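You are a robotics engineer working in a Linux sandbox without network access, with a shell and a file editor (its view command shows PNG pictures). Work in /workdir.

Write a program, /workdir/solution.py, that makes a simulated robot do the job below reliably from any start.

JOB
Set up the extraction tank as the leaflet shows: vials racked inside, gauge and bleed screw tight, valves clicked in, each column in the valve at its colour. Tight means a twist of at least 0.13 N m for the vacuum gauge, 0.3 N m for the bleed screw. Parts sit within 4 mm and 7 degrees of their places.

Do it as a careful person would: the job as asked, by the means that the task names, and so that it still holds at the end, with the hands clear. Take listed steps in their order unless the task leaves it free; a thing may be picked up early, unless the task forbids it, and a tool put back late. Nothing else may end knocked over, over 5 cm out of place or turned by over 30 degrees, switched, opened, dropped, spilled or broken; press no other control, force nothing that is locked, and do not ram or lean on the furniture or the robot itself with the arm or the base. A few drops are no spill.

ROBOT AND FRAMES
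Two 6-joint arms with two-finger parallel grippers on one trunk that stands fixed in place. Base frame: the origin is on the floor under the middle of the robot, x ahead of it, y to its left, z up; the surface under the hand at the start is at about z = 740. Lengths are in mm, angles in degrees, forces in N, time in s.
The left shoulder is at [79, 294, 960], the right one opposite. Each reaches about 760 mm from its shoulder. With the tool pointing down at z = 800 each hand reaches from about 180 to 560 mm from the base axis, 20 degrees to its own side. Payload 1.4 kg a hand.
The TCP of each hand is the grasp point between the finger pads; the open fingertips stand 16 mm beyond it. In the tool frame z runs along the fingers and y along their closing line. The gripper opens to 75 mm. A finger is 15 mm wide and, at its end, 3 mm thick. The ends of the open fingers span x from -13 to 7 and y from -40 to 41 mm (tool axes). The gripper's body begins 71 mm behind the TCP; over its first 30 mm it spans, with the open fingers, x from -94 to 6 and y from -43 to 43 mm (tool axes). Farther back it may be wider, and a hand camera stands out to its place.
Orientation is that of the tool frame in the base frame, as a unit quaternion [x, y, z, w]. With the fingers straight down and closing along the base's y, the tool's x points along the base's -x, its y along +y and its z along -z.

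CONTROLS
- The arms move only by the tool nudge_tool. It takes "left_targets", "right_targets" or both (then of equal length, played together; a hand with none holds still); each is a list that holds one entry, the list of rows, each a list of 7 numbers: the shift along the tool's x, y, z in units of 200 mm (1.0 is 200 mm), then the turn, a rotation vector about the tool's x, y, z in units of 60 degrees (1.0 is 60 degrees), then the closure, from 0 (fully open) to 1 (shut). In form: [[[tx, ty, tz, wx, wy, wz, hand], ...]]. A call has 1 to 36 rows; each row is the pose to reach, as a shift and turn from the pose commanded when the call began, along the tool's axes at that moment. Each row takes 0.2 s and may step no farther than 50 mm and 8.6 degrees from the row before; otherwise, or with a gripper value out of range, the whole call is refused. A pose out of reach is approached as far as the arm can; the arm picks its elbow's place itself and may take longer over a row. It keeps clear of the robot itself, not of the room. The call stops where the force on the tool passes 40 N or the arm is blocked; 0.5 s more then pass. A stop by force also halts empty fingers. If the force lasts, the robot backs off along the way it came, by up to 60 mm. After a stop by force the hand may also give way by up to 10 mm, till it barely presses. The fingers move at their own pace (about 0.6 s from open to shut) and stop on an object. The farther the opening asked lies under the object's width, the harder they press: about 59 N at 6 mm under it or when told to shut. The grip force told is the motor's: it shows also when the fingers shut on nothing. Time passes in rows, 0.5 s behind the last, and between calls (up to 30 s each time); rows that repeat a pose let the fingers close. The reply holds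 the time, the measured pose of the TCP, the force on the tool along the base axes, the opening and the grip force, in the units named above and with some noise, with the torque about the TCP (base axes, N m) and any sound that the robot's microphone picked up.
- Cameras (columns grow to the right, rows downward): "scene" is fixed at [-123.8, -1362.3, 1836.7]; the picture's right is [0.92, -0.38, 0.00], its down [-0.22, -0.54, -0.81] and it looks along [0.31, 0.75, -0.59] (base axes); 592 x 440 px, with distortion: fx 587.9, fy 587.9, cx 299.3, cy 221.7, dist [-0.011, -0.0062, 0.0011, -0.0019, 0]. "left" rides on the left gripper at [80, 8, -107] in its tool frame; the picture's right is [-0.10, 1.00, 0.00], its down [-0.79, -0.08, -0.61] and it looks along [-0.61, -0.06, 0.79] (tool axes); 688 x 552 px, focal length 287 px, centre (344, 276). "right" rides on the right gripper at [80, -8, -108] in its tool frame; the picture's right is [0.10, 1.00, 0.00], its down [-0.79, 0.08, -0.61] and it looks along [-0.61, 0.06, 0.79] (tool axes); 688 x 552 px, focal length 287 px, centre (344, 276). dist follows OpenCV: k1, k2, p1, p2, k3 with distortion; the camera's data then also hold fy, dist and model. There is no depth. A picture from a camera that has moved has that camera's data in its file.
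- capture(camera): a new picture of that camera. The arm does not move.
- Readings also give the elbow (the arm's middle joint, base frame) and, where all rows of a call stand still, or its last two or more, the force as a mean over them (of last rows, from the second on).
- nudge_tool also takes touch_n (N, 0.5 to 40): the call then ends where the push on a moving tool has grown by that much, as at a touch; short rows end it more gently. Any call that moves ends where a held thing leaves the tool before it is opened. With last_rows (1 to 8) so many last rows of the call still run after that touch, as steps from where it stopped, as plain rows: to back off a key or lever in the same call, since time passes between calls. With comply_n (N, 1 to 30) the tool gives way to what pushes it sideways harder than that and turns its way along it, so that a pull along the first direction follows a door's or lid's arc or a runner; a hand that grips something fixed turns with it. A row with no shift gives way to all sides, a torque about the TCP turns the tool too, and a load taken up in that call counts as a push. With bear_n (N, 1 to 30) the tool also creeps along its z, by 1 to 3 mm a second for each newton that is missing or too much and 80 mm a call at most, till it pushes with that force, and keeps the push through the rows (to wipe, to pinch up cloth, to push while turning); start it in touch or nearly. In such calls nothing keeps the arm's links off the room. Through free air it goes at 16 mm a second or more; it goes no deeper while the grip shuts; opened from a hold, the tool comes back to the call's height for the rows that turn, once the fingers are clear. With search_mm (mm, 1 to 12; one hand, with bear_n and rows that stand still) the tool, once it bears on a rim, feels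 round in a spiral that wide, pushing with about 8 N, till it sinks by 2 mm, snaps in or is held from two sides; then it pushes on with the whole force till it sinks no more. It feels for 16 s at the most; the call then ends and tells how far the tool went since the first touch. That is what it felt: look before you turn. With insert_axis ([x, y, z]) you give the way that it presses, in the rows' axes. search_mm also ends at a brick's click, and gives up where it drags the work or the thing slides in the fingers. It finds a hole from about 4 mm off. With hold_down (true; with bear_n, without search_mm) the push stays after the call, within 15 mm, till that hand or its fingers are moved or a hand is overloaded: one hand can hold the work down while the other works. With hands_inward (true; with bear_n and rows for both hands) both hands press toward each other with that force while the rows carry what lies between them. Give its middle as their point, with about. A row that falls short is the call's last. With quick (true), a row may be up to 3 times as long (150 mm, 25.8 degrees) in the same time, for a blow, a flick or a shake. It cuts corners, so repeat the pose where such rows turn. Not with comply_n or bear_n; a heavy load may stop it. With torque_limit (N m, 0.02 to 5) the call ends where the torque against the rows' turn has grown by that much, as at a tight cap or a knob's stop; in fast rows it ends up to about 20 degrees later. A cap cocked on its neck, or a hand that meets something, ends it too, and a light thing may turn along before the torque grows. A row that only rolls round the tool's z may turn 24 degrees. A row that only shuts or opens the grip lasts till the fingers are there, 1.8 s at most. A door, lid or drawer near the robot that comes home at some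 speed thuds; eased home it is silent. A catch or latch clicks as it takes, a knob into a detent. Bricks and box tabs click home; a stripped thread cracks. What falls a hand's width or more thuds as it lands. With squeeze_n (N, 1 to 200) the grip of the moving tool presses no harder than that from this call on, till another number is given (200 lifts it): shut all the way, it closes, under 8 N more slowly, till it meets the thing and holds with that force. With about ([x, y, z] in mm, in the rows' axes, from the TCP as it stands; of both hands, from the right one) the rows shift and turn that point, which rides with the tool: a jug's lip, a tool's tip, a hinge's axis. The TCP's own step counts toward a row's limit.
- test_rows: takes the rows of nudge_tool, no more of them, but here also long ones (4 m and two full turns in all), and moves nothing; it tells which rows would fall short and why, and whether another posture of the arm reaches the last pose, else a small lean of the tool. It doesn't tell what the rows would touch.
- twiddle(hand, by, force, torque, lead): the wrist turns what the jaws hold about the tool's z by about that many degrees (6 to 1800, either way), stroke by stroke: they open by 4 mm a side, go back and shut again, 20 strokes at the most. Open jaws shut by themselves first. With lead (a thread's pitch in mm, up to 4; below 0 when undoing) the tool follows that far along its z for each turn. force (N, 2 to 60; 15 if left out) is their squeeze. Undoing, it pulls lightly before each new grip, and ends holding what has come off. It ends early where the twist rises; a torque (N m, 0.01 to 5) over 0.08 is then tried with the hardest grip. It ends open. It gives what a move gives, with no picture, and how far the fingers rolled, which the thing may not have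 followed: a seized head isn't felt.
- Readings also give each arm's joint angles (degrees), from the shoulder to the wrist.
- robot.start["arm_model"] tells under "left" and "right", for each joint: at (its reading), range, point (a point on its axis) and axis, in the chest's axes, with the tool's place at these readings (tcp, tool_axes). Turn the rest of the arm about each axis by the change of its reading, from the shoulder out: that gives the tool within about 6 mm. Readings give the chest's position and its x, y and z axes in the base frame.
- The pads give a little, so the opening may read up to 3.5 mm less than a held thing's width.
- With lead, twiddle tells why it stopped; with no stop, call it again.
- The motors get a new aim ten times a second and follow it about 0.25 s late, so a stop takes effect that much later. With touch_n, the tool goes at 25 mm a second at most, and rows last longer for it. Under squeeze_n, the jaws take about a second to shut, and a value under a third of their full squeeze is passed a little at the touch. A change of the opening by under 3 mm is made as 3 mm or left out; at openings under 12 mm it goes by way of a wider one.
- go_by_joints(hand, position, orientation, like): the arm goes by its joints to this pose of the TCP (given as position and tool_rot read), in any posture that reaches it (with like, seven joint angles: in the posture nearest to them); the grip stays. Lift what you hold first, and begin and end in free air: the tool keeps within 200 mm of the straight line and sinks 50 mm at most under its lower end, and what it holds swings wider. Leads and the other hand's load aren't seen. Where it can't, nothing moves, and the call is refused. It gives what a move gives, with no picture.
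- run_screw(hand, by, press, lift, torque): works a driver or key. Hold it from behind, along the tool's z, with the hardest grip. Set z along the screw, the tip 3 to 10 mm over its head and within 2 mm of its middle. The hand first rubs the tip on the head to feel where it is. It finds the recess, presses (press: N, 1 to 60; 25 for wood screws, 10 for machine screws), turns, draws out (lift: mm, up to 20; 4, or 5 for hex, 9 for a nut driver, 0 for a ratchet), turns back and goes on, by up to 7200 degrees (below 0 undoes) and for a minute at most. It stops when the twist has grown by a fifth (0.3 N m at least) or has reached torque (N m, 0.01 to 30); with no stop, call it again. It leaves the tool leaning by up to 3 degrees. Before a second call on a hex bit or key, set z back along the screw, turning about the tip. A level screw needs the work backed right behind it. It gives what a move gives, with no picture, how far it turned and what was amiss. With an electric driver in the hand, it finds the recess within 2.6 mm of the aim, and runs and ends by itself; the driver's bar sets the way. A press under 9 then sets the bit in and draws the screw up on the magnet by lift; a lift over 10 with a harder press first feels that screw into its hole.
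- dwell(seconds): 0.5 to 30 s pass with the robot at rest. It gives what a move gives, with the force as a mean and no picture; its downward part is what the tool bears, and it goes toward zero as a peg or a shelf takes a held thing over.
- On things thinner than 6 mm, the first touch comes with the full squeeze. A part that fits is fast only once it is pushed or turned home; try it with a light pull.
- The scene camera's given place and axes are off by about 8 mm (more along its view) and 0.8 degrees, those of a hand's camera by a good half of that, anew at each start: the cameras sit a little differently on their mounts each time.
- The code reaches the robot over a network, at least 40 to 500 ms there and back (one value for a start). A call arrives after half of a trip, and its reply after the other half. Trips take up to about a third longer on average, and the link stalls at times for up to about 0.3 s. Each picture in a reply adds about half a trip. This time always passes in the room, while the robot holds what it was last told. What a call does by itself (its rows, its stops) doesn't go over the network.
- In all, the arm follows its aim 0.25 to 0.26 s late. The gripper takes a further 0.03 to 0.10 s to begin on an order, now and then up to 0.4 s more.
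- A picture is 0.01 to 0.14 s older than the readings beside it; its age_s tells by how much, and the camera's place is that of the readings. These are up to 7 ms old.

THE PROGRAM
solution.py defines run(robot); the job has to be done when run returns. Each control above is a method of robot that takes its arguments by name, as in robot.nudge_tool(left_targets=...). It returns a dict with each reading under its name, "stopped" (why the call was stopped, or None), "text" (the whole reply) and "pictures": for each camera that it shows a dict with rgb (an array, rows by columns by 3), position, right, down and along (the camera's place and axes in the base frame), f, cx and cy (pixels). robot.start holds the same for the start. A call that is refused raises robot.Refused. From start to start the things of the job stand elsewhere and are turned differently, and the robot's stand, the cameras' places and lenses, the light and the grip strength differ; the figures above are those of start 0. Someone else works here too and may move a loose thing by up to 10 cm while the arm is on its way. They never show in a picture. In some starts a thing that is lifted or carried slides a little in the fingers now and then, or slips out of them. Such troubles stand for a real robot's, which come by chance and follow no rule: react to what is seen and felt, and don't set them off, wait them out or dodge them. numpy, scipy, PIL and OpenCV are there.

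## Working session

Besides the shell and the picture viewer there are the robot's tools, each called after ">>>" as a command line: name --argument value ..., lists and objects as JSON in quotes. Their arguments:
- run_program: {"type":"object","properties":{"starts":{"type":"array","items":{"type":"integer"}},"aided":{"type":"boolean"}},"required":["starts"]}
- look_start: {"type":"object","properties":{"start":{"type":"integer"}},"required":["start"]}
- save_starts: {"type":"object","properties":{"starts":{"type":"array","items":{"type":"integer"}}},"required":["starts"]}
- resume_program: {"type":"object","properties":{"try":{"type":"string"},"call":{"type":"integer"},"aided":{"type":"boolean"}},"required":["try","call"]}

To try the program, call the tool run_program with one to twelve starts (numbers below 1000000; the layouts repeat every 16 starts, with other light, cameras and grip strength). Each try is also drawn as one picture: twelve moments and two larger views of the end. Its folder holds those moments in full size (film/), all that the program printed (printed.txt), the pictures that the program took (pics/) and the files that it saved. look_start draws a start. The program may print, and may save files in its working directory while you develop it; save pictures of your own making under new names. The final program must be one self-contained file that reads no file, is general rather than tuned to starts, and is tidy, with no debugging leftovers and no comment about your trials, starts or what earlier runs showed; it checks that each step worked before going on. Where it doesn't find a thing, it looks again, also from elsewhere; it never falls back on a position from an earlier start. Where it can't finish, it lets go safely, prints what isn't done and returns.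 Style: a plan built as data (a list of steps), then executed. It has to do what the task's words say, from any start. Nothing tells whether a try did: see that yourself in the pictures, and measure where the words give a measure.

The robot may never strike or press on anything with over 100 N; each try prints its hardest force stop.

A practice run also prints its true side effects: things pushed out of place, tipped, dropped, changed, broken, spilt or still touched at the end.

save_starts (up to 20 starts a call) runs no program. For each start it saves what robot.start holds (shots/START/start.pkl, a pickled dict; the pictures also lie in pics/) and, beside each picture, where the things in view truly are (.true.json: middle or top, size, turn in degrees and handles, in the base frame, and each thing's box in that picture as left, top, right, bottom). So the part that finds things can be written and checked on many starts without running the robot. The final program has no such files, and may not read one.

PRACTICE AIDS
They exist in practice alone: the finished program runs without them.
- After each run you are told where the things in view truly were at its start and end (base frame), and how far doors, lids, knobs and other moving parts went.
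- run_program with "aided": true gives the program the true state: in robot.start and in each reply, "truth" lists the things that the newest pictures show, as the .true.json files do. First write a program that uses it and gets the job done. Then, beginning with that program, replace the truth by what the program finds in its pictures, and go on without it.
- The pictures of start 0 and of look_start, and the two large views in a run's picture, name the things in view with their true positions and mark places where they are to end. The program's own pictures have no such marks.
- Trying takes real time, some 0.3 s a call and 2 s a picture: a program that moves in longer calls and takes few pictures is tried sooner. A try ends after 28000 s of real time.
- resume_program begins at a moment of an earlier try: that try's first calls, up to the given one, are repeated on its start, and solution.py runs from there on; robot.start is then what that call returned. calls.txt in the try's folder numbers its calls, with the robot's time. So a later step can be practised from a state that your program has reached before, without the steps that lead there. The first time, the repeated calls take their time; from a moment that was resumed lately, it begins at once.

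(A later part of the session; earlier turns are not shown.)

```bash
cd /workdir; sed -n 1,290p src/h_hands.py
```

```text
# ---------------------------------------------------------------- picking and placing

FULL_SQUEEZE = 200
SQUEEZE = {"vial": 30, **dict.fromkeys(COLOURS, 30)}
PUSHES = (12, 18, 24, 30, 36)
# Where to try a seat, ahead of its middle and beside it, one try after the other.
PROBES = [(0, 0), (0, 0), (0, 0), (1, 0), (-1, 0), (0, 1), (0, -1)]

# torque is what to tighten to, with room to spare; drag is what shows that the thread has taken.
Thread = namedtuple("Thread", "torque squeeze drag")
THREADS = {"gauge": Thread(0.25, 30, 0.0), "screw": Thread(0.45, FULL_SQUEEZE, 0.11)}
LEAD = 1.5                                        # mm a turn


def downward(newtons):
    return np.array([0, 0, -newtons, 0, 0, 0.0])


def turned(T, centre, degrees):
    """A frame turned about the upright through a point."""
    return twisted(T, np.r_[0, 0, 0, np.radians(degrees) * UP], centre)


def is_seated(thing, seat):
    return not thing.lost and thing.parent is seat.host and is_in(thing, seat)


class Hands:
    """Takes hold of things and puts them down, looking before and after."""

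    def __init__(self, body, belief, arms, eyes):
        self.body, self.belief, self.arms, self.eyes = body, belief, arms, eyes

    def hover(self, hand, T, rise, opening=None):
        """Goes over a frame, drawn in toward the shoulder as far as the reach demands."""
        inward = unit((hand.chain.points[0] - T[:3, 3]) * [1, 1, 0])
        for back in range(0, 80, 4):
            q = hand.solve(shifted(T, rise * UP + back * inward))
            if q is not None:
                return self.arms.travel(hand, q, opening)
        raise Trouble("the %s hand can't reach that far" % hand.name)

    def confirm(self, hand, thing):
        """Looks whether a thing is where it is believed to be, and finds it if it isn't."""
        before = thing.middle()
        if self.eyes.look(hand, thing).get(thing, 1) > 0.45:
            return norm(thing.middle() - before) < 7
        back = hand.q
        self.eyes.relocate(thing, hand)
        if norm(thing.middle() - before) > 4:
            return False
        self.arms.park(self.belief.other(hand))
        self.arms.travel(hand, back)
        return True

    def stance(self, hand, thing, grip, seat=None, near=None):
        """The best way to stand at a thing or at its seat; a little tighter than planned will do."""
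        T, rise = (thing.pose(), lift_of(thing)) if seat is None else (seat_frame(seat), seat.depth + HOVER)
        room = Room(self.belief, hand, [thing], alone=True)
        for tight, higher in ((0, rise), (-3.5, rise - 8)):
            stance = Stances(room, thing, T, higher, seat is None, tight).best(grip, near)
            if stance.frame is not None:
                return stance
        raise Trouble("there is no room for the hand at the %s" % thing.name)

    def straddle(self, hand, thing, grip):
        """Brings the open fingers round a thing; gives their stance, or None if it has been moved."""
        self.arms.park(self.belief.other(hand))
        stance = self.stance(hand, thing, grip)
        over = apply(thing.pose(), thing.shape.extremes)[:, 2].max() + 30 - stance.frame[2, 3]
        self.hover(hand, stance.frame, over + 16, stance.opening)
        if not self.confirm(hand, thing):
            return None
        stance = self.stance(hand, thing, grip, near=hand.q)
        if gap(hand.pose(), stance.frame)[1] > 20:
            self.hover(hand, stance.frame, over + 16)
        hand.drive.closure = 1 - stance.opening / FULL_OPENING
        above, side = shifted(stance.frame, (over - 6) * UP), stance.frame[:3, 1]
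        slack = (stance.opening - grip.width) / 2
        for attempt in range(4):
            self.arms.follow(hand, self.arms.straight(hand, above))
            if abs((hand.pose() - above)[:3, 3] @ side) < 0.3 * slack + 0.3 * attempt and gap(hand.pose(), above)[0] < 6:
                break
            self.arms.rise(hand, 14)
        for attempt in range(5):
            self.arms.follow(hand, self.arms.straight(hand, stance.frame, 8), slop=6)
            stopped = self.body.stop
            error = (hand.pose() - stance.frame)[:3, 3]
            if (abs(error @ side) < 0.4 * slack + 1 + 0.5 * attempt and abs(error @ cross(UP, side)) < 2.2 + 0.6 * attempt
                    and -3.5 - 0.5 * attempt < error[2] < 2 + 0.5 * attempt):
                return stance
            self.arms.follow(hand, self.arms.straight(hand, above))
            if stopped or attempt and error[2] > 6:
                break
        raise Trouble("the fingers don't get round the %s" % thing.name)

    def shut(self, hand, thing, grip, squeeze):
        self.arms.open(hand, 0, squeeze_n=squeeze)
        if self.body.stop:
            self.arms.open(hand, 0)
        return grip.width - 5 < hand.opening < grip.width + 5.5

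    def grasp(self, hand, thing, grip):
        """Takes hold of a thing; gives the hand's stance, or None if the thing has been moved."""
        stance = self.straddle(hand, thing, grip)
        if stance is None:
            return None
        if not self.shut(hand, thing, grip, SQUEEZE.get(thing.kind, FULL_SQUEEZE)):
            self.let_go(hand, stance.opening, 50)
            self.eyes.relocate(thing, hand)
            raise Trouble("the fingers have missed the %s" % thing.name)
        # The pads centre the thing and turn it square to them, unless they have caught a long one by its edges.
        nominal = inverse(grip.frame)
        seen = min((inverse(hand.pose()) @ T for T in alike(thing, thing.pose())), key=lambda T: gap(T, nominal)[1])
        slide = (apply(seen, apply(grip.frame, PADS)) - PADS) * [1, 0, 1]
        askew = thing.big and hand.opening > grip.width + 0.6
        local = twisted(nominal, np.r_[slide, turn_of(seen[:3, :3] @ nominal[:3, :3].T) * [askew, 1, askew]], np.array(PADS, float))
        hand.source = Seat(None, thing.pose(), 8)
        doubt = grip_doubt(0.8, 2) + (spread(1, 4) if askew else spread(0.2, 0.5))
        self.belief.put(thing, hand.pose() @ local, doubt, hand, apply(hand.pose(), PADS))
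        hand.held, hand.gripped = thing, hand.opening
        return stance

    def let_go(self, hand, opening, rise):
        """Eases off, opens and lifts the hand."""
        self.arms.relax(hand)
        self.arms.open(hand, opening)
        self.arms.rise(hand, rise)

    def release(self, hand, seat, opening):
        thing, T = hand.held, seat_frame(seat)
        if seat.host is None:
            thing.sunk_to = 0.0
            T = shifted(T, (thing.middle() - apply(T, thing.shape.centre)) * [1, 1, 0])
            self.belief.put(thing, T, resting_doubt(thing, 2.5))
        else:
            thing.sunk_to = T[2, 3] + seat.depth
            T = thing.pose() if thing.big else shifted(T, max(offset_from(thing, seat)[1], 0) * UP)
            self.belief.put(thing, T, seated_doubt(thing, 1.5), seat.host)
        hand.held = None
        self.let_go(hand, opening, apply(T, thing.shape.extremes)[:, 2].max() + 36 - hand.pose()[2, 3])

    def carry(self, hand, seat):
        """Brings what a hand holds over a seat; gives the thing's frame to be within it, and the opening to let go with."""
        thing = hand.held
        for _ in range(3):
            stance = self.stance(hand, thing, Grip(inverse(thing.local), hand.opening, 0), seat)
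            final = inverse(seat_frame(seat)) @ stance.frame @ thing.local
            rim = -np.inf if seat.host is None else apply(seat.host.root().pose(), seat.host.root().shape.extremes)[:, 2].max()
            self.hover(hand, stance.frame, max(seat.depth, rim - seat_frame(seat)[2, 3] - 3) + HOVER)
            if seat.host is None or self.confirm(hand, seat.host):
                return final, stance.opening
        raise Trouble("the %s doesn't stay in its place" % seat.host.name)

    def aim_at(self, hand, seat, final, height):
        """The tool's frame at which what it holds is at a height over a seat."""
        return shifted(seat_frame(seat) @ final @ inverse(hand.held.local), height * UP)

    def height(self, hand, seat):
        return offset_from(hand.held, seat)[1]

    def lower(self, hand, mm):
        """Goes straight down from where the hand is, till it lags; the soft joints give way to what it meets."""
        start = hand.pose()
        for down in np.linspace(0, mm, int(abs(mm) / 12.5) + 2)[1:]:
            self.arms.follow(hand, self.arms.straight(hand, shifted(start, -down * UP), 4), slop=0)
            self.arms.check_hold(hand)
            if (start - hand.pose())[2, 3] < down - 6:
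                return

    def sink(self, hand, seat, final):
        """Guides a held thing down a deep seat, a little at a time, till it is near the bottom or held up."""
        while (height := self.height(hand, seat)) > 14:
            step = min(20 if hand.held.big else 11, height - 7)
            self.arms.follow(hand, self.arms.straight(hand, self.aim_at(hand, seat, final, height - step), 6), slop=0)
            if self.height(hand, seat) > height - 0.35 * step:
                return
        self.lower(hand, self.height(hand, seat) + 3)

    def bear(self, hand, start, end):
        """Changes the force that a hand bears down with; says whether the arm has stood it."""
        ramp = np.r_[np.linspace(start, end, int(abs(end - start) / 4) + 2)[1:], end]
        return self.arms.follow(hand, [hand.q] * len(ramp), [downward(force) for force in ramp], slop=0)

    def press(self, hand, pushes):
        """Bears down on a held thing, ever harder, till it is heard to snap in; then eases off."""
        snaps, last = self.body.snaps, 0.0
        for newtons in np.unique(np.minimum(pushes, 0.93 * hand.chain.strength(hand.q))):
            last = newtons * self.bear(hand, last, newtons)
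            if not last or self.body.snaps > snaps:
                break
        self.bear(hand, last, 0)
        self.arms.check_hold(hand)

    def peck(self, hand, seat, final):
        """Lines a held thing up just over a seat's mouth and lowers it with a light push."""
        for attempt in range(5):
            mouth = self.aim_at(hand, seat, final, seat.depth + 4)
            high = shifted(mouth, 9 * UP)
            self.arms.follow(hand, self.arms.straight(hand, high) + self.arms.straight(hand, mouth, 4, high), slop=5)
            if offset_from(hand.held, seat)[0] < 0.7 + 0.2 * attempt + 0.8 * hand.held.big:
                break
        self.lower(hand, self.height(hand, seat) - max(seat.depth - 15, seat.slack - 7))
        if seat.depth > 15:
            if hand.held.big:
                self.eyes.look(hand)
            beside, above, _ = offset_from(hand.held, seat)
            if above < seat.depth - 8 and beside < 4 + 3 * hand.held.big:
                self.sink(hand, seat, final)
        if self.height(hand, seat) > seat.slack - 3:
            self.press(hand, [5])
        if seat.lock == "snap" and self.height(hand, seat) < seat.slack + 1:
            self.press(hand, PUSHES[:1])

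    def has_entered(self, hand, seat, snaps):
        """Whether a held thing is in its seat, by feel and by sight; it is made fast there if the grip allows."""
        thing = hand.held
        if self.body.snaps == snaps and self.height(hand, seat) < seat.slack + 2 and seat.depth < 15:
            self.eyes.look(hand)
        beside, above, lean = offset_from(thing, seat)
        entered = is_in(thing, seat) or not thing.big and beside < 7 and -5 < above < seat.slack - 1.5 and lean < 15
        if seat.lock == "thread":
            entered = thing.fast = self.catches(hand, seat) if THREADS[thing.kind].drag else entered
        elif seat.lock == "snap":
            if entered and self.body.snaps == snaps and tilt_of(hand.pose()) < 32:
                self.press(hand, PUSHES[1:])
            thing.fast = self.body.snaps > snaps
        return entered or thing.fast

    def insert(self, hand, seat):
        """Puts what a hand holds into a seat and keeps hold of it; gives the opening to let go with."""
        thing, snaps = hand.held, self.body.snaps
        final, opening = self.carry(hand, seat)
        if seat.host is None:
            self.arms.follow(hand, self.arms.straight(hand, self.aim_at(hand, seat, final, 6), 6))
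            self.lower(hand, self.height(hand, seat) + 3)
            return opening
        for attempt, (ahead, beside) in enumerate(PROBES):
            if attempt in (2, 5) or attempt == 0 and seat.depth < 15 and not thing.big:
                self.eyes.side_look(hand, apply(seat_frame(seat), seat.depth * UP))
            side = hand.pose()[:3, 1] @ seat.host.pose()[:3, :3] * [1, 1, 0]
            probe = (2.5 if thing.big else 1.3) * (ahead * cross(side, UP) + beside * side)
            self.peck(hand, seat._replace(frame=shifted(seat.frame, probe)), final)
            if self.has_entered(hand, seat, snaps):
                return opening
            lift = seat.depth + HOVER - self.height(hand, seat)
            self.arms.rise(hand, lift)
            self.arms.check_hold(hand)
            if not thing.big and self.eyes.has_come_along(hand, seat):
                self.lower(hand, lift + 2)
                return opening
            if not self.confirm(hand, seat.host) or gap(hand.pose(), self.aim_at(hand, seat, final, 0))[1] > 15:
                final, opening = self.carry(hand, seat)
        raise Trouble("the %s doesn't go into the %s" % (thing.name, seat.host.name))

    def transfer(self, hand, thing, grip, seat):
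        """Picks a thing up and puts it in a seat; says whether it is there."""
        lift = lift_of(thing)
        if self.grasp(hand, thing, grip) is None:
            return False
        thing.sunk_to = 0.0
        self.arms.rise(hand, lift + 8)
        self.arms.check_hold(hand)
        self.eyes.look(hand)
        self.release(hand, seat, self.insert(hand, seat))
        self.confirm(hand, thing)
        return is_seated(thing, seat)

    def upright_grip(self, thing, seat, merit):
        """The hand and the grip from above that suit some work on a seated thing best."""
        planner, options = Planner(self.belief, thing, -1.0), []
        for (now, then), grip in product(zip(planner.source, planner.at(seat)), grips(thing.kind)):
            if tilt_of(grip.frame) < 46 and np.isfinite(then.best(grip).cost + now.best(grip).cost):
                cost = grip.cost + now.best(grip).cost + 3 * thing.failed.count((now.hand.name, id(grip)))
                options.append((cost - merit(now.hand, now.best(grip)), now.hand, grip))
        if not options:
            raise Trouble("no hand gets at the %s from above" % thing.name)
        return min(options, key=lambda option: option[0])[1:]

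    def click(self, hand, thing, grip, seat):
        """Takes hold of a thing that rests in its seat and presses it home; says whether it was there to be taken."""
        snaps, stance = self.body.snaps, self.grasp(hand, thing, grip)
        if stance is None:
            return False
        self.press(hand, PUSHES + (42,) * (len(thing.failed) > 0))
        self.release(hand, seat, stance.opening)
        thing.fast = self.body.snaps > snaps
        self.confirm(hand, thing)
        if not thing.fast:
```

```bash
cd /workdir; sed -n 290,540p src/h_hands.py
```

```text
        if not thing.fast:
            raise Trouble("the %s hasn't clicked in" % thing.name)
        return True

    def choose(self, thing, seat, keep_off, aside):
        """The hand, the grip and the seat of a thing's next transfer; small things that hem it in are moved first."""
        for _ in range(3):
            for tight in (0, -2.5):
                plan = Planner(self.belief, thing, tight).plan(seat, keep_off, aside)
                if plan:
                    return plan[1:]
            near = [other for other in self.belief.known() if not other.big and other is not thing and other.parent is None]
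            for other in sorted(near, key=lambda other: norm(other.middle() - thing.middle()))[:3]:
                plan = Planner(self.belief, other).plan(None, lambda places: np.linalg.norm(places - thing.middle()[:2], axis=1) < 130, True)
                if plan and norm(other.middle() - thing.middle()) < thing.shape.radius + 90:
                    self.transfer(plan[1], other, *plan[2:])
                    break
            else:
                break
        raise Trouble("no hand can bring the %s to its place" % thing.name)

    def move(self, thing, seat, keep_off=nowhere, aside=False):
        """Takes a thing one move nearer to a seat, or with aside to a stop; says whether that has gone as planned."""
        clicking = not aside and seat.lock == "snap" and is_seated(thing, seat)
        if clicking:
            hand, grip = self.upright_grip(thing, seat, lambda hand, stance: min(hand.chain.strength(hand.solve(stance.frame)), 42) / 4)
        else:
            hand, grip, seat = self.choose(thing, seat, keep_off, aside)
        try:
            return (self.click if clicking else self.transfer)(hand, thing, grip, seat)
        except Trouble as trouble:
            print("Trying again, since %s." % trouble)
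            thing.failed.append((hand.name, id(grip)))
            self.recover()
            return False

    def bring(self, thing, seat):
        """Sees to it that a thing is in a seat."""
        thing.goal = seat
        for _ in range(10):
            self.eyes.review(thing)
            if thing.parent is seat.host and not thing.fast and not is_in(thing, seat):
                self.eyes.relocate(thing)
            if thing.fast or is_seated(thing, seat) and seat.lock != "snap":
                return
            self.move(thing, seat)
        raise Trouble("the %s couldn't be brought to its place" % thing.name)

    def put_aside(self, thing, keep_off, seat):
        """Gets a thing out of a zone, to where it is handy for a seat; says whether that has worked."""
        try:
            for _ in range(3):
                self.eyes.review(thing)
                if not keep_off(thing.middle()[None, :2])[0] or self.move(thing, seat, keep_off, True):
                    return True
        except Trouble as trouble:
            print("Leaving the %s where it is, since %s." % (thing.name, trouble))
            self.recover()
        return False

    # ------------------------------------------------------------ after a mishap

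    def recover(self):
        """Leaves both hands empty, with what they held put down safely."""
        for hand in self.belief.hands.values():
            if hand.held is not None:
                self.arms.relax(hand)
                try:
                    if hand.holds():
                        self.set_down(hand)
                except Trouble as trouble:
                    print("Letting go, since %s." % trouble)
            if hand.held is not None:
                self.abandon(hand)

    def set_down(self, hand):
        """Puts what a hand holds in the handiest free place; a thing that is fast stays where it is."""
        thing, stop = hand.held, hand.source
        if thing.fast:
            return self.release(hand, thing.goal, hand.opening + 14)
        self.arms.rise(hand, 30)
        self.eyes.look(hand)
        if not thing.big:
            planner, grip = Planner(self.belief, thing), Grip(inverse(thing.local), hand.opening, 0)
            side, best = list(self.belief.hands.values()).index(hand), np.inf
            for extra, seat in planner.stops(nowhere, (90, 75, 105, 60, 120, 40, 20)):
                stances = planner.at(seat)[side]
                if extra + stances.bound(grip) < best and extra + stances.best(grip).cost < best:
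                    best, stop = extra + stances.best(grip).cost, seat
        self.release(hand, stop, self.insert(hand, stop))
        self.confirm(hand, thing)

    def abandon(self, hand):
        """Lowers what a hand still holds onto whatever is under it and lets go; the thing has to be found anew."""
        thing, room = hand.held, Room(self.belief, hand, alone=True)
        if hand.holds():
            self.arms.rise(hand, -next((mm for mm in range(0, 300, 3) if room.distance(
                apply(shifted(thing.pose(), -mm * UP), thing.shape.cloud)) < 0), 0))
        hand.held = None
        self.belief.lose(thing)
        self.let_go(hand, min(hand.gripped + 16, FULL_OPENING), 40)

    # ------------------------------------------------------------ screwing

    def sweep(self, hand, thing, T, opening):
        """The widest range of turns about an upright thing that a hand has from a frame, as its two ends in degrees."""
        room, ends = Room(self.belief, hand, [thing], alone=True), [0, 0]
        for k, step in enumerate((-5, 5)):
            while abs(ends[k]) < 220 and ends[1] - ends[0] < 300:
                S = turned(T, thing.middle(), ends[k] + step)
                q = hand.solve(S)
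                if q is None or hand.leeway(q) < 5 or min(room.clearance(S, opening), room.arm_room(q, opening)) < 1:
                    break
                ends[k] += step
        return ends

    def swing(self, hand, T, centre, start, end, newtons=0.0, pace=7.0, **options):
        """Turns a hand from one angle to another about the upright through a point; says whether it got there."""
        path = [hand.solve(turned(T, centre, angle)) for angle in np.linspace(start, end, int(abs(end - start) / pace) + 2)[1:]]
        if any(q is None for q in path):
            raise Trouble("the %s hand can't turn that far" % hand.name)
        return self.arms.follow(hand, path, [downward(newtons)] * len(path), slop=0 if newtons else 5, **options)

    def catches(self, hand, seat):
        """Whether the thread of a held thing has taken: a little turn then meets some drag."""
        thing, T, drags = hand.held, hand.pose(), []
        beside, above, _ = offset_from(thing, seat)
        if beside > 5 or above > seat.slack + 2:
            return False
        centre = thing.middle()
        angles = np.linspace(0, max(self.sweep(hand, thing, T, hand.opening)[0], -48), 5)
        for start, end in zip(angles, angles[1:]):
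            self.swing(hand, T, centre, start, end, 5, 4)
            drags.append(hand.drive.torque[2])
        self.arms.check_hold(hand)
        return angles[-1] > -20 or np.mean(drags[1:]) > THREADS[thing.kind].drag

    def screw_down(self, thing, seat, torque):
        """Turns a thing stroke by stroke, till two strokes in a row have run up against a torque."""
        def merit(hand, stance):
            low, high = self.sweep(hand, thing, *stance[1:])
            return min(high - low, 220) / 50 - 10 * (high - low < 40) - abs(tilt_of(stance.frame) - 15) / 10

        hand, grip = self.upright_grip(thing, seat, merit)
        stance = self.straddle(hand, thing, grip)
        if stance is None:
            raise Trouble("the %s doesn't stay in its place" % thing.name)
        centre, height = thing.middle(), np.clip(offset_from(thing, seat)[1], 0, seat.slack)
        low, high = self.sweep(hand, thing, shifted(stance.frame, -height * UP), stance.opening)
        angle = turns = stops = 0
        try:
            while stops < 2 and turns < seat.slack / LEAD + 2:
                T = shifted(stance.frame, -min(LEAD * turns + 1, height + 1) * UP)
                start = min(high, angle + 70) if stops else high
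                self.swing(hand, T, centre, angle, start)
                if not self.shut(hand, thing, grip, THREADS[thing.kind].squeeze):
                    raise Trouble("the fingers have missed the %s" % thing.name)
                self.bear(hand, 0, 8)
                free = self.swing(hand, T, centre, start, low, 8, 3 if stops else 7, torque_limit=torque)
                stops = 0 if free and hand.drive.torque[2] < torque else stops + 1
                halfway = (low + start) / 2
                angle = halfway + np.degrees(angle_about(UP, turned(T, centre, halfway)[:3, 1], hand.pose()[:3, 1]))
                turns += max(start - angle, 20) / 360
                self.arms.relax(hand)
                self.arms.open(hand, stance.opening)
        finally:
            self.let_go(hand, stance.opening, 45)
            thing.local = shifted(thing.local, -min(LEAD * turns, height) * UP)
            self.belief.loosen(thing, spread([0.3, 0.3, 3], 0.3), thing.middle())
        return hand

    def tighten(self, thing, seat):
        """Screws a thing tight, and looks whether it has come all the way down."""
        for share in (1, 1.2, 1.4):
            self.eyes.relocate(thing, self.screw_down(thing, seat, share * THREADS[thing.kind].torque))
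            if thing.parent is not seat.host:
                break
            if offset_from(thing, seat)[1] < 2.2:
                return
        raise Trouble("the %s doesn't get tight" % thing.name)

    # ------------------------------------------------------------ the bench and the tank

    def feels_bench(self, hand, x, y):
        """Whether the shut fingers meet the bench at a place."""
        self.arms.park(self.belief.other(hand))
        room = Room(self.belief, hand)
        for yaw in (0, -45, 45, -90, 90):
            T = tool([x, y, BENCH], yaw * hand.side, 5) @ frame([0, 0, -16])
            under, *over = [hand.solve(shifted(T, z * UP)) for z in (-15, 20, 70)]
            if all(q is not None and room.passage(q, 0) > 6 for q in over) and under is not None and hand.trunk_room(under, 20) > 22:
                self.arms.travel(hand, over[1], 0)
                self.arms.follow(hand, self.arms.straight(hand, shifted(T, 10 * UP)))
                done = self.arms.follow(hand, self.arms.straight(hand, shifted(T, -14 * UP), 4), slop=0)
                met = (done or bool(self.body.stop)) and abs(hand.pose()[2, 3] - T[2, 3]) < 6
                self.arms.rise(hand, 70)
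                return met
        return False

    def wall_grip(self, hand, T, pitch):
        """The tool's frame that pinches the end wall on a hand's side, for a frame of the tank."""
        left = T[:3, 0] * np.sign(T[1, 0])
        return tool(T[:3, 3] + hand.side * 126.5 * left + 83 * UP, heading(left) - 90, pitch) @ frame([8, 0, -7])

    def draw(self, tank, goal):
        """Slides the tank over the bench with both hands."""
        hands, pitches = list(self.belief.hands.values()), {}
        for hand in hands:
            for pitch in range(15, 70, 5):
                postures = [hand.solve(shifted(self.wall_grip(hand, T, pitch), z * UP)) for T in (tank.pose(), goal) for z in (0, 45)]
                if all(q is not None and hand.leeway(q) > 5 for q in postures):
                    pitches.setdefault(hand, pitch)
            if hand not in pitches:
                raise Trouble("the tank is out of reach")
        for hand in hands:
            self.arms.park(hand)
        for hand in hands:
            self.hover(hand, self.wall_grip(hand, tank.pose(), pitches[hand]), 45, 26)
            if not self.confirm(hand, tank):
                return
        for hand in hands:
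            for z in (26, 0):
                self.arms.follow(hand, self.arms.straight(hand, shifted(self.wall_grip(hand, tank.pose(), pitches[hand]), z * UP), 8))
        for hand in hands:
            self.arms.open(hand, 0, squeeze_n=FULL_SQUEEZE)
        pull = 7.0
        for _ in range(4 * all(2 < hand.opening < 11 for hand in hands)):
            start, before = tank.pose(), [hand.pose() for hand in hands]
            if norm((goal - start)[:2, 3]) < 5:
                break
            shares = np.linspace(0, 1, int(gap(start, goal)[0] / 5) + 3)[1:]
            paths = {hand.name: [hand.solve(blend(start, goal, s) @ inverse(start) @ T) for s in shares] for hand, T in zip(hands, before)}
            if any(q is None for path in paths.values() for q in path):
                break
            wrench = np.r_[pull * unit((goal - start)[:3, 3]), 0, 0, 0]
            self.body.follow(paths, {name: [wrench] * len(shares) for name in paths}, slop=0)
            self.arms.sync()
            (a, b), (c, d) = [apply(T, PADS) for T in before], [apply(hand.pose(), PADS) for hand in hands]
            moved = np.r_[(c + d - a - b) / 2 * [1, 1, 0], angle_about(UP, b - a, d - c) * UP]
            tank.local = twisted(tank.local, moved, (a + b) / 2)
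            self.belief.loosen(tank, resting_doubt(tank, 2.5), tank.middle())
            pull += 1.5
        self.body.follow({hand.name: [hand.q] * 2 for hand in hands}, slop=0)
        for hand in hands:
            self.arms.open(hand, 26)
        for hand in hands:
            self.arms.rise(hand, 45)
        for hand in hands:
            self.confirm(hand, tank)
```

```bash
cd /workdir; cat src/f_eyes.py
```

```text
# ---------------------------------------------------------------- looking

PARTS = {"lid": 1, "rack": 1, "tank": 1, "strip": 2, "tray": 1, "vial": 5, "gauge": 1, "screw": 1, "valve": 5,
         **dict.fromkeys(COLOURS, 1)}
SIGHT = np.array([-0.34, 0.0, 0.94])              # a line of sight that passes under the fingers, in the tool frame

SWINGS = [0, -8, 8, -16, 16, -24, 24]             # degrees by which a long thing may have swung between the pads

# Looks for the left hand, mirrored for the right: where to (the later ones from the lid), yaw, pitch and height of the hand.
FIRST_LOOKS = [((450, 50), -22, 8, 230), ((350, 60), -55, 0, 230), ((520, 40), -20, 25, 230), ((430, -60), -45, 10, 230),
               ((430, 200), 0, 10, 230)]
ROUND_LOOKS = [((-60, 265), 0, 10, 165), ((105, 255), -15, 20, 160), ((20, 160), -60, 20, 165), ((-60, 290), 35, 15, 170),
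               ((20, 70), -5, 30, 180)]
EXTRA_LOOKS = [((150, 170), -10, 30, 160), ((-150, 170), -70, 5, 160), ((0, 230), -100, 10, 160), ((60, 340), 20, 25, 180),
               ((-110, 330), 70, 10, 170), ((-130, 0), -30, 5, 160), ((130, 0), -35, 35, 170)]


class Eyes:
    """Takes pictures and keeps the belief in step with them."""

    def __init__(self, body, belief, arms):
        self.body, self.belief, self.arms = body, belief, arms
        self.parts = {kind: [belief.add(kind) for _ in range(count)] for kind, count in PARTS.items()}

    def snap(self, hand):
        picture = self.body.robot.capture(camera=hand.name)["pictures"][hand.name]
        return View(self.belief, hand, picture, self.body.readings())

    def vantage(self, hand, target, yaw, pitch, height):
        """A posture from which a point is well in view, as near to the asked one as the arm gets."""
        R = tool((0, 0, 0), yaw, pitch)[:3, :3]
        place, sight = target - R @ hand.camera.local[:3, 3], R @ SIGHT
        place += sight * (BENCH + height - place[2]) / sight[2]
        easy = hand.chain.points[0] + 300 * unit((target - hand.chain.points[0]) * [1, 1, 0])
        easy = np.array([max(easy[0], 300), easy[1], 950])
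        room = Room(self.belief, hand)
        for share in np.linspace(0, 1, 25):
            q = hand.solve(frame(place + share * (easy - place), R))
            if q is not None and hand.leeway(q) > 3 and room.passage(q, FULL_OPENING) > 15:
                return q
        return None

    def views_of(self, hand, looks, origin=(0, 0, 0)):
        """Pictures from a list of looks that is given for the left hand."""
        for (x, y), yaw, pitch, height in looks:
            self.arms.park(self.belief.other(hand))
            target = np.array([origin[0] + x, origin[1] + hand.side * y, max(origin[2], BENCH + 10)])
            q = self.vantage(hand, target, hand.side * yaw, pitch, height)
            if q is not None:
                self.arms.travel(hand, q, None if hand.held else FULL_OPENING)
                yield self.snap(hand)

    def absorb(self, view, doubt=None, moving=True):
        """Fits all known things that a picture shows; gives the share of each one's edges that is there."""
        belief, camera, shares = self.belief, view.hand.camera, {}
        belief.advance(view.readings)
        for thing in sorted(belief.known(), key=lambda thing: -thing.shape.radius):
            if norm(thing.middle() - camera.pose()[:3, 3]) > (600 if thing.big else 420):
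                continue
            wide = belief.doubt(thing, camera) + spread(1.5, 0.4 if thing.big else 2) if doubt is None else doubt
            fit = Fit(view, thing, thing.pose(), wide, belief.scene(thing))
            if thing is view.hand.held and (fit.support < 0.75 or belief.surprise(fit) > 20):
                fit = self.fit_slid(view, fit)
            if fit.amount > (25 if thing.big else 8):
                behind_glass = thing.root().kind == "tank" and thing.kind in ("rack", "vial")
                shares[thing] = fit.support + 0.15 * behind_glass
                if fit.support > 0.55:
                    jolted = belief.surprise(fit) > 30
                    if moving and thing.parent is None:
                        belief.loosen(thing, resting_doubt(thing, 2 if jolted else 0.1, 0.3), thing.middle())
                    elif moving and jolted and fit.support > 0.65:
                        belief.loosen(thing, seated_doubt(thing, 1.5), thing.middle())
                    if belief.surprise(fit) < 40:
                        belief.update(fit)
        return shares

    def fit_slid(self, view, fit):
        """Tries whether a held thing has slid or swung in the fingers; gives the fit to go by."""
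        belief, thing, cov = self.belief, fit.thing, self.belief.cov.copy()
        pads, closing = view.hand.pose()[:3, 3], view.hand.pose()[:3, 1]
        surprising = fit.support > 0.72 and belief.surprise(fit) > 20
        belief.loosen(thing, spread([5, 1, 5], [4, 4, 2]) if thing.big else grip_doubt(5, 12), pads)
        doubt = fit.doubt + belief.doubt(thing, view.hand.camera)
        swung = [twisted(thing.pose(), np.r_[0, 0, 0, np.radians(angle) * closing], pads) for angle in (SWINGS if thing.big else [0])]
        slid = max((Fit(view, thing, T, doubt, belief.scene(thing)) for T in swung), key=lambda fit: fit.support)
        # A slide along the line of sight hardly shows, so it takes more proof.
        unseen = abs(slid.moved[:3] @ unit(thing.middle() - fit.eye[:3, 3])) * (not thing.big)
        if surprising or slid.support > max(0.7 - 0.1 * thing.big, fit.support + 0.1 + 0.015 * unseen):
            belief.loosen(thing, grip_doubt(0, 12 * thing.big), pads)
            return max(fit, slid, key=lambda fit: fit.support)
        belief.cov = cov
        return fit

    def check_ends(self, view, thing):
        """From afar a valve or a column looks much the same end for end; tries which way round it is."""
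        belief, (_, margin, least), flip = self.belief, ENDS[thing.kind], end_for_end(thing.kind)
        doubt = belief.doubt(thing, view.hand.camera) + spread(1.5, 3)
        same, flipped = (Fit(view, thing, thing.pose() @ T, doubt, belief.scene(thing)) for T in (np.eye(4), flip))
        if flipped.support > max(0.72, same.support + margin) and min(same.amount, flipped.amount) > least:
            thing.local = thing.local @ flip
            belief.reset(thing, 0.0)
            belief.loosen(thing, spread(1.5, 3), thing.middle())

    def has_come_along(self, hand, seat):
        """Whether a seat has been drawn up by the thing that was to be lifted out of it."""
        host, view = seat.host, self.snap(hand)
        doubt = self.belief.doubt(host, hand.camera) + spread([1.5, 1.5, 6], [2.5, 2.5, 0.5])
        fit = Fit(view, host, host.pose(), doubt, self.belief.scene(host))
        return fit.support > 0.6 and ((fit.T - host.pose()) @ seat.frame)[2, 3] > 6

    def check_lengthwise(self, view, thing):
        """A long thing that has been pushed along its length looks much the same; tries whether it has."""
        belief, root, fits = self.belief, thing.root(), []
        along = np.r_[thing.pose()[:3, 0], 0, 0, 0]
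        doubt = belief.doubt(thing, view.hand.camera) + spread(1.5, 0.4) + 5 ** 2 * np.outer(along, along)
        others = [(other.shape, other.pose()) for other in [*belief.known(), *belief.hands.values()] if other.root() is not root]
        for slots in (0, -1, 1, -2, 2):
            fit = Fit(view, thing, shifted(thing.pose(), slots * PITCH * along[:3]), doubt, others)
            fits.append(((fit.support - 0.07 * (slots != 0)) * (fit.amount > 25 or slots == 0), fit.T[:3, 3] - thing.pose()[:3, 3]))
        support, shift = max(fits, key=lambda pair: pair[0])
        if support > 0.62 and fits[0][0] > 0 and norm(shift) > 8:
            belief.put(root, shifted(root.local, shift * [1, 1, 0]), resting_doubt(root, 4))

    def look(self, hand, wanted=None):
        if hand.held:
            self.belief.loosen(hand.held, grip_doubt(0.6, 1.2), hand.pose()[:3, 3])
        view = self.snap(hand)
        if wanted is not None and wanted.big:
            self.check_lengthwise(view, wanted)
        for thing in self.belief.known():
            loose = not thing.fast if thing.kind == "valve" else thing.parent is None and abs(thing.pose()[2, 2]) < 0.7
            if thing.kind in ENDS and loose and norm(thing.middle() - view.eye()[:3, 3]) < 230:
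                self.check_ends(view, thing)
        shares = self.absorb(view)
        for thing, share in shares.items():
            thing.misses = thing.misses + 1 if share < 0.3 else 0
        return shares

    def side_look(self, hand, place):
        """Has the other hand look from the side at what a hand holds over a place."""
        belief, seer, foot = self.belief, self.belief.other(hand), hand.held.pose()[:3, 3]
        points, own = np.array([place + 2 * UP, foot + 3 * UP, hand.held.middle()]), unit(foot - hand.camera.pose()[:3, 3])
        scene, options = belief.scene(hand.held), []
        for yaw, pitch in product(range(-110, 31, 20), (20, 42)):
            q = self.vantage(seer, foot, seer.side * yaw, pitch, foot[2] - BENCH + 125 - pitch)
            if q is not None:
                eye = seer.forward(q)[0] @ seer.camera.local
                rays, way = unit(points - eye[:3, 3]), norm(foot - eye[:3, 3])
                hidden = cast(scene + [(seer.shape, seer.forward(q)[0])], eye[:3, 3], rays)[0] < way - 25
                if not hidden[1] and (rays @ eye[:3, 2] > 0.8).all():
                    options.append((norm(cross(own, rays[1])) * norm(rays[1, :2]) / way / (1 + hidden.sum()), q))
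        if options:
            self.arms.travel(seer, max(options, key=lambda option: option[0])[1], FULL_OPENING)
            belief.loosen(hand.held, grip_doubt(0.8, 1.5), hand.pose()[:3, 3])
            self.look(seer)
            self.arms.park(seer)

    def nearest_hand(self, place):
        """The hand on the side of a place, unless that one is holding something."""
        hand = self.belief.hands["left" if place[1] > 0 else "right"]
        return self.belief.other(hand) if hand.held else hand

    def circle(self, hand, place):
        """Pictures of a place from three sides, each with the shares of the things that it shows."""
        bearing = hand.side * heading(place - hand.chain.points[0])
        looks = [((0, 0), bearing + yaw, pitch, place[2] - BENCH + 140) for yaw, pitch in ((0, 10), (-55, 15), (55, 15))]
        return [(view, self.absorb(view)) for view in self.views_of(hand, looks, place)]

    def shows(self, thing, sights):
        """Whether some pictures bear out where a thing is believed to be."""
        shares = sorted(shares[thing] for _, shares in sights if thing in shares)
        return bool(shares) and np.mean(shares[-2:]) > 0.55

    def review(self, wanted):
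        """Looks for any loose thing that the last pictures have failed to show, and for a wanted one if it is lost."""
        for thing in self.belief.known():
            if thing.misses > 1 and thing.parent is None and thing is not wanted:
                self.relocate(thing, far=False)
        if wanted.local is None:
            self.comb(wanted, self.belief.hands["right"])
        elif wanted.root().lost:
            self.relocate(wanted.root())

    def relocate(self, thing, hand=None, far=True):
        """Looks for a thing that may not be where it is believed to be: first close by, then all over the bench."""
        belief, last = self.belief, thing.middle()
        hand, thing.misses = hand or self.nearest_hand(last), 0
        sights = self.circle(hand, last)
        views, doubted = [view for view, _ in sights], not thing.lost
        if doubted and not self.shows(thing, sights) and thing.parent is not None:
            if self.shows(thing.root(), sights) or self.shows(thing.parent, sights):
                belief.loosen(thing, seated_doubt(thing, 4), last)
            else:
                self.relocate(thing.root(), hand)
                views = [view for view, _ in self.circle(hand, thing.middle())]
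            sights = [(view, self.absorb(view)) for view in views]
        if thing.lost or not self.shows(thing, sights):
            belief.lose(thing)
            before = thing.local
            found = self.seek(thing, views, around([last[:2]] * 2, 130)) and self.bears_out(thing, views)
            if far and not found:
                self.comb(thing, hand)
            elif not found:
                thing.local = before
                thing.lost = not (thing.big and doubted)
        self.arms.sync()

    def comb(self, thing, hand):
        """Looks for a lost thing all over the bench."""
        belief, views, phantoms = self.belief, [], [(0.0, 0.0)]
        origin = self.parts["lid"][0].middle() * [0, 1, 0] + [belief.area[:, 0].mean(), 0, 0]

        def zone(places):
            return within_reach(places) & (np.linalg.norm(places[:, None] - phantoms, axis=2).min(1) > 20)

        for looks, seer in product((ROUND_LOOKS, EXTRA_LOOKS), (hand, belief.other(hand))):
            for view in self.views_of(seer, looks, origin):
                self.absorb(view)
                views = views[-9:] + [view]
            if self.seek(thing, views, zone):
                phantoms.append(thing.middle()[:2])
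                if self.bears_out(thing, views):
                    return
        self.arms.sync()
        raise Trouble("the %s is nowhere to be seen" % thing.name)

    def bears_out(self, thing, views):
        """Refines a thing that has just been found in some pictures and looks at it from close by; if that fails, it is lost again."""
        for view in views:
            self.absorb(view, moving=False)
        self.arms.sync()
        if not self.shows(thing, self.circle(self.nearest_hand(thing.middle()), thing.middle())):
            self.belief.lose(thing)
            return False
        self.belief.area = np.sort(np.vstack([self.belief.area, thing.middle()[:2]]), 0)[[0, -1]]
        return True

    def seek(self, thing, views, zone):
        """Looks in some pictures for a lost thing: by what it carries, in its seat, on the bench and on top of other things."""
        belief, seat = self.belief, thing.goal
        load = [other for other in belief.things if other.big and other.parent is thing]
        if load:
            top = max(load, key=lambda other: other.local[2, 3])
            for seen in Search(belief, views, Relief([], top.pose()[2, 3] - BENCH)).find({top.kind: 1}, zone, 6, 0.55):
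                T = min((seen.local @ frame(R=spin(angle)) for angle in (0, 180)), key=lambda T: gap(T, top.pose())[1])
                T = T @ inverse(top.local)
                belief.put(thing, frame([*T[:2, 3], BENCH], spin(heading(T[:3, 0]))), spread([4, 4, 0.3], [0.15, 0.15, 1.5]))
            return not thing.lost
        if seat and seat.host and not seat.host.root().lost:
            search, mouth = Search(belief, views), seat_frame(seat)[2, 3] + seat.depth
            seen, support = max((search.verify(thing.kind, shifted(seat_frame(seat), height * UP), mouth - BENCH)
                                 for height in (0, seat.slack - 2)), key=lambda pair: pair[1])
            if support > 0.55 - 0.12 * thing.big and is_in(seen, seat._replace(slack=seat.slack + 5)):
                belief.put(thing, seen.local, seated_doubt(thing, 2), seat.host)
                thing.sunk_to = mouth
                return True
        thing.fast = False
        return not self.find([thing], views, zone, (None, Relief(belief.known())))

    def find(self, things, views, zone, reliefs=(None,)):
        """Looks in some pictures for things that are lost; gives those that stay so."""
        for (spare, least), relief in product(((2, 0.62), (22, 0.5)), reliefs):
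            kinds = [thing.kind for thing in things]
            wanted = {kind: kinds.count(kind) for kind in kinds}
            for seen in Search(self.belief, views, relief).find(wanted, zone, spare, least) if kinds else ():
                thing = min((thing for thing in things if thing.kind == seen.kind),
                            key=lambda thing: 0 if thing.local is None else norm(thing.middle() - seen.middle()))
                self.belief.put(thing, seen.local, resting_doubt(seen, 4))
                thing.sunk_to = seen.sunk_to
                things = [thing for thing in things if thing.lost]
        return things

    def register(self, hand):
        """Finds the lid with one hand's camera, and from it the gross errors of that arm."""
        belief, lid = self.belief, self.parts["lid"][0]
        for view in self.views_of(hand, FIRST_LOOKS):
            self.fit_fingers(view)
            known, lid.lost = not lid.lost, True
            found = Search(belief, [view]).candidates("lid", 2, within_reach)
            lid.lost = not known
            belief.advance(view.readings)
            for score, T, _ in found[:1]:
                along = np.r_[unit(T[:3, 3] - view.eye()[:3, 3]), 0, 0, 0]
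                fit = Fit(view, lid, T, spread(3, 3.5) + 15 ** 2 * np.outer(along, along), belief.scene(lid))
                if fit.support > (0.55 if score > 0.26 else 0.78) and fit.amount > 60:
                    if not known:
                        belief.put(lid, T, spread([30, 30, 0.3], [0.15, 0.15, 10]))
                    belief.update(fit)
                    return view
        raise Trouble("the lid is nowhere to be seen")

    def fit_fingers(self, view):
        hand = view.hand
        self.belief.advance(view.readings)
        fit = FingerFit(view, hand, hand.pose(), self.belief.doubt(hand, hand.camera), [])
        if fit.support > 0.7:
            self.belief.update(fit)

    def replay(self, views):
        """Estimates everything anew from the same pictures, now that more is known to be in them."""
        belief = self.belief
        belief.forget_arms()
        for thing in belief.known():
            belief.put(thing, thing.local, resting_doubt(thing, 8))
        for hand in belief.hands.values():
            for view in [view for view in views if view.hand is hand][:2]:
                self.fit_fingers(view)
        for view in views:
            self.absorb(view, spread(2.5, 1), moving=False)

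    def survey(self):
        """Finds all parts, and the errors of the arms."""
        belief, lid, views = self.belief, self.parts["lid"][0], []
        hands = sorted(belief.hands.values(), key=lambda hand: hand.side)
        for looks in (ROUND_LOOKS, EXTRA_LOOKS):
            for hand in hands:
                if looks is ROUND_LOOKS:
                    views.append(self.register(hand))
                for view in self.views_of(hand, looks, lid.middle()):
                    views.append(view)
                    self.absorb(view, moving=False)
            for big in (True, False):
                zone = around(self.extent(), [150, 230]) if looks is ROUND_LOOKS and not big else within_reach
                self.find([thing for thing in belief.things if thing.lost and thing.big == big], views, zone)
                self.replay(views)
            if not any(thing.lost for thing in belief.things):
                break
        belief.area = self.extent()
        self.arms.sync()

    def extent(self):
        corners = np.vstack([apply(thing.pose(), thing.shape.extremes)[:, :2] for thing in self.belief.known()])
        return np.array([corners.min(0), corners.max(0)])


def grip_doubt(mm, degrees):
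    """A held thing slides between the pads and turns about their closing line."""
    return spread([mm, 0.05 * mm, mm], [0.12 * degrees, degrees, 0.12 * degrees])


def seated_doubt(thing, mm):
    return spread(mm, 70 * mm / (thing.shape.radius + 15))


def around(box, margin):
    """A zone to search in."""
    return lambda places: within_reach(places) & ((places > box[0] - margin) & (places < box[1] + margin)).all(1)
```

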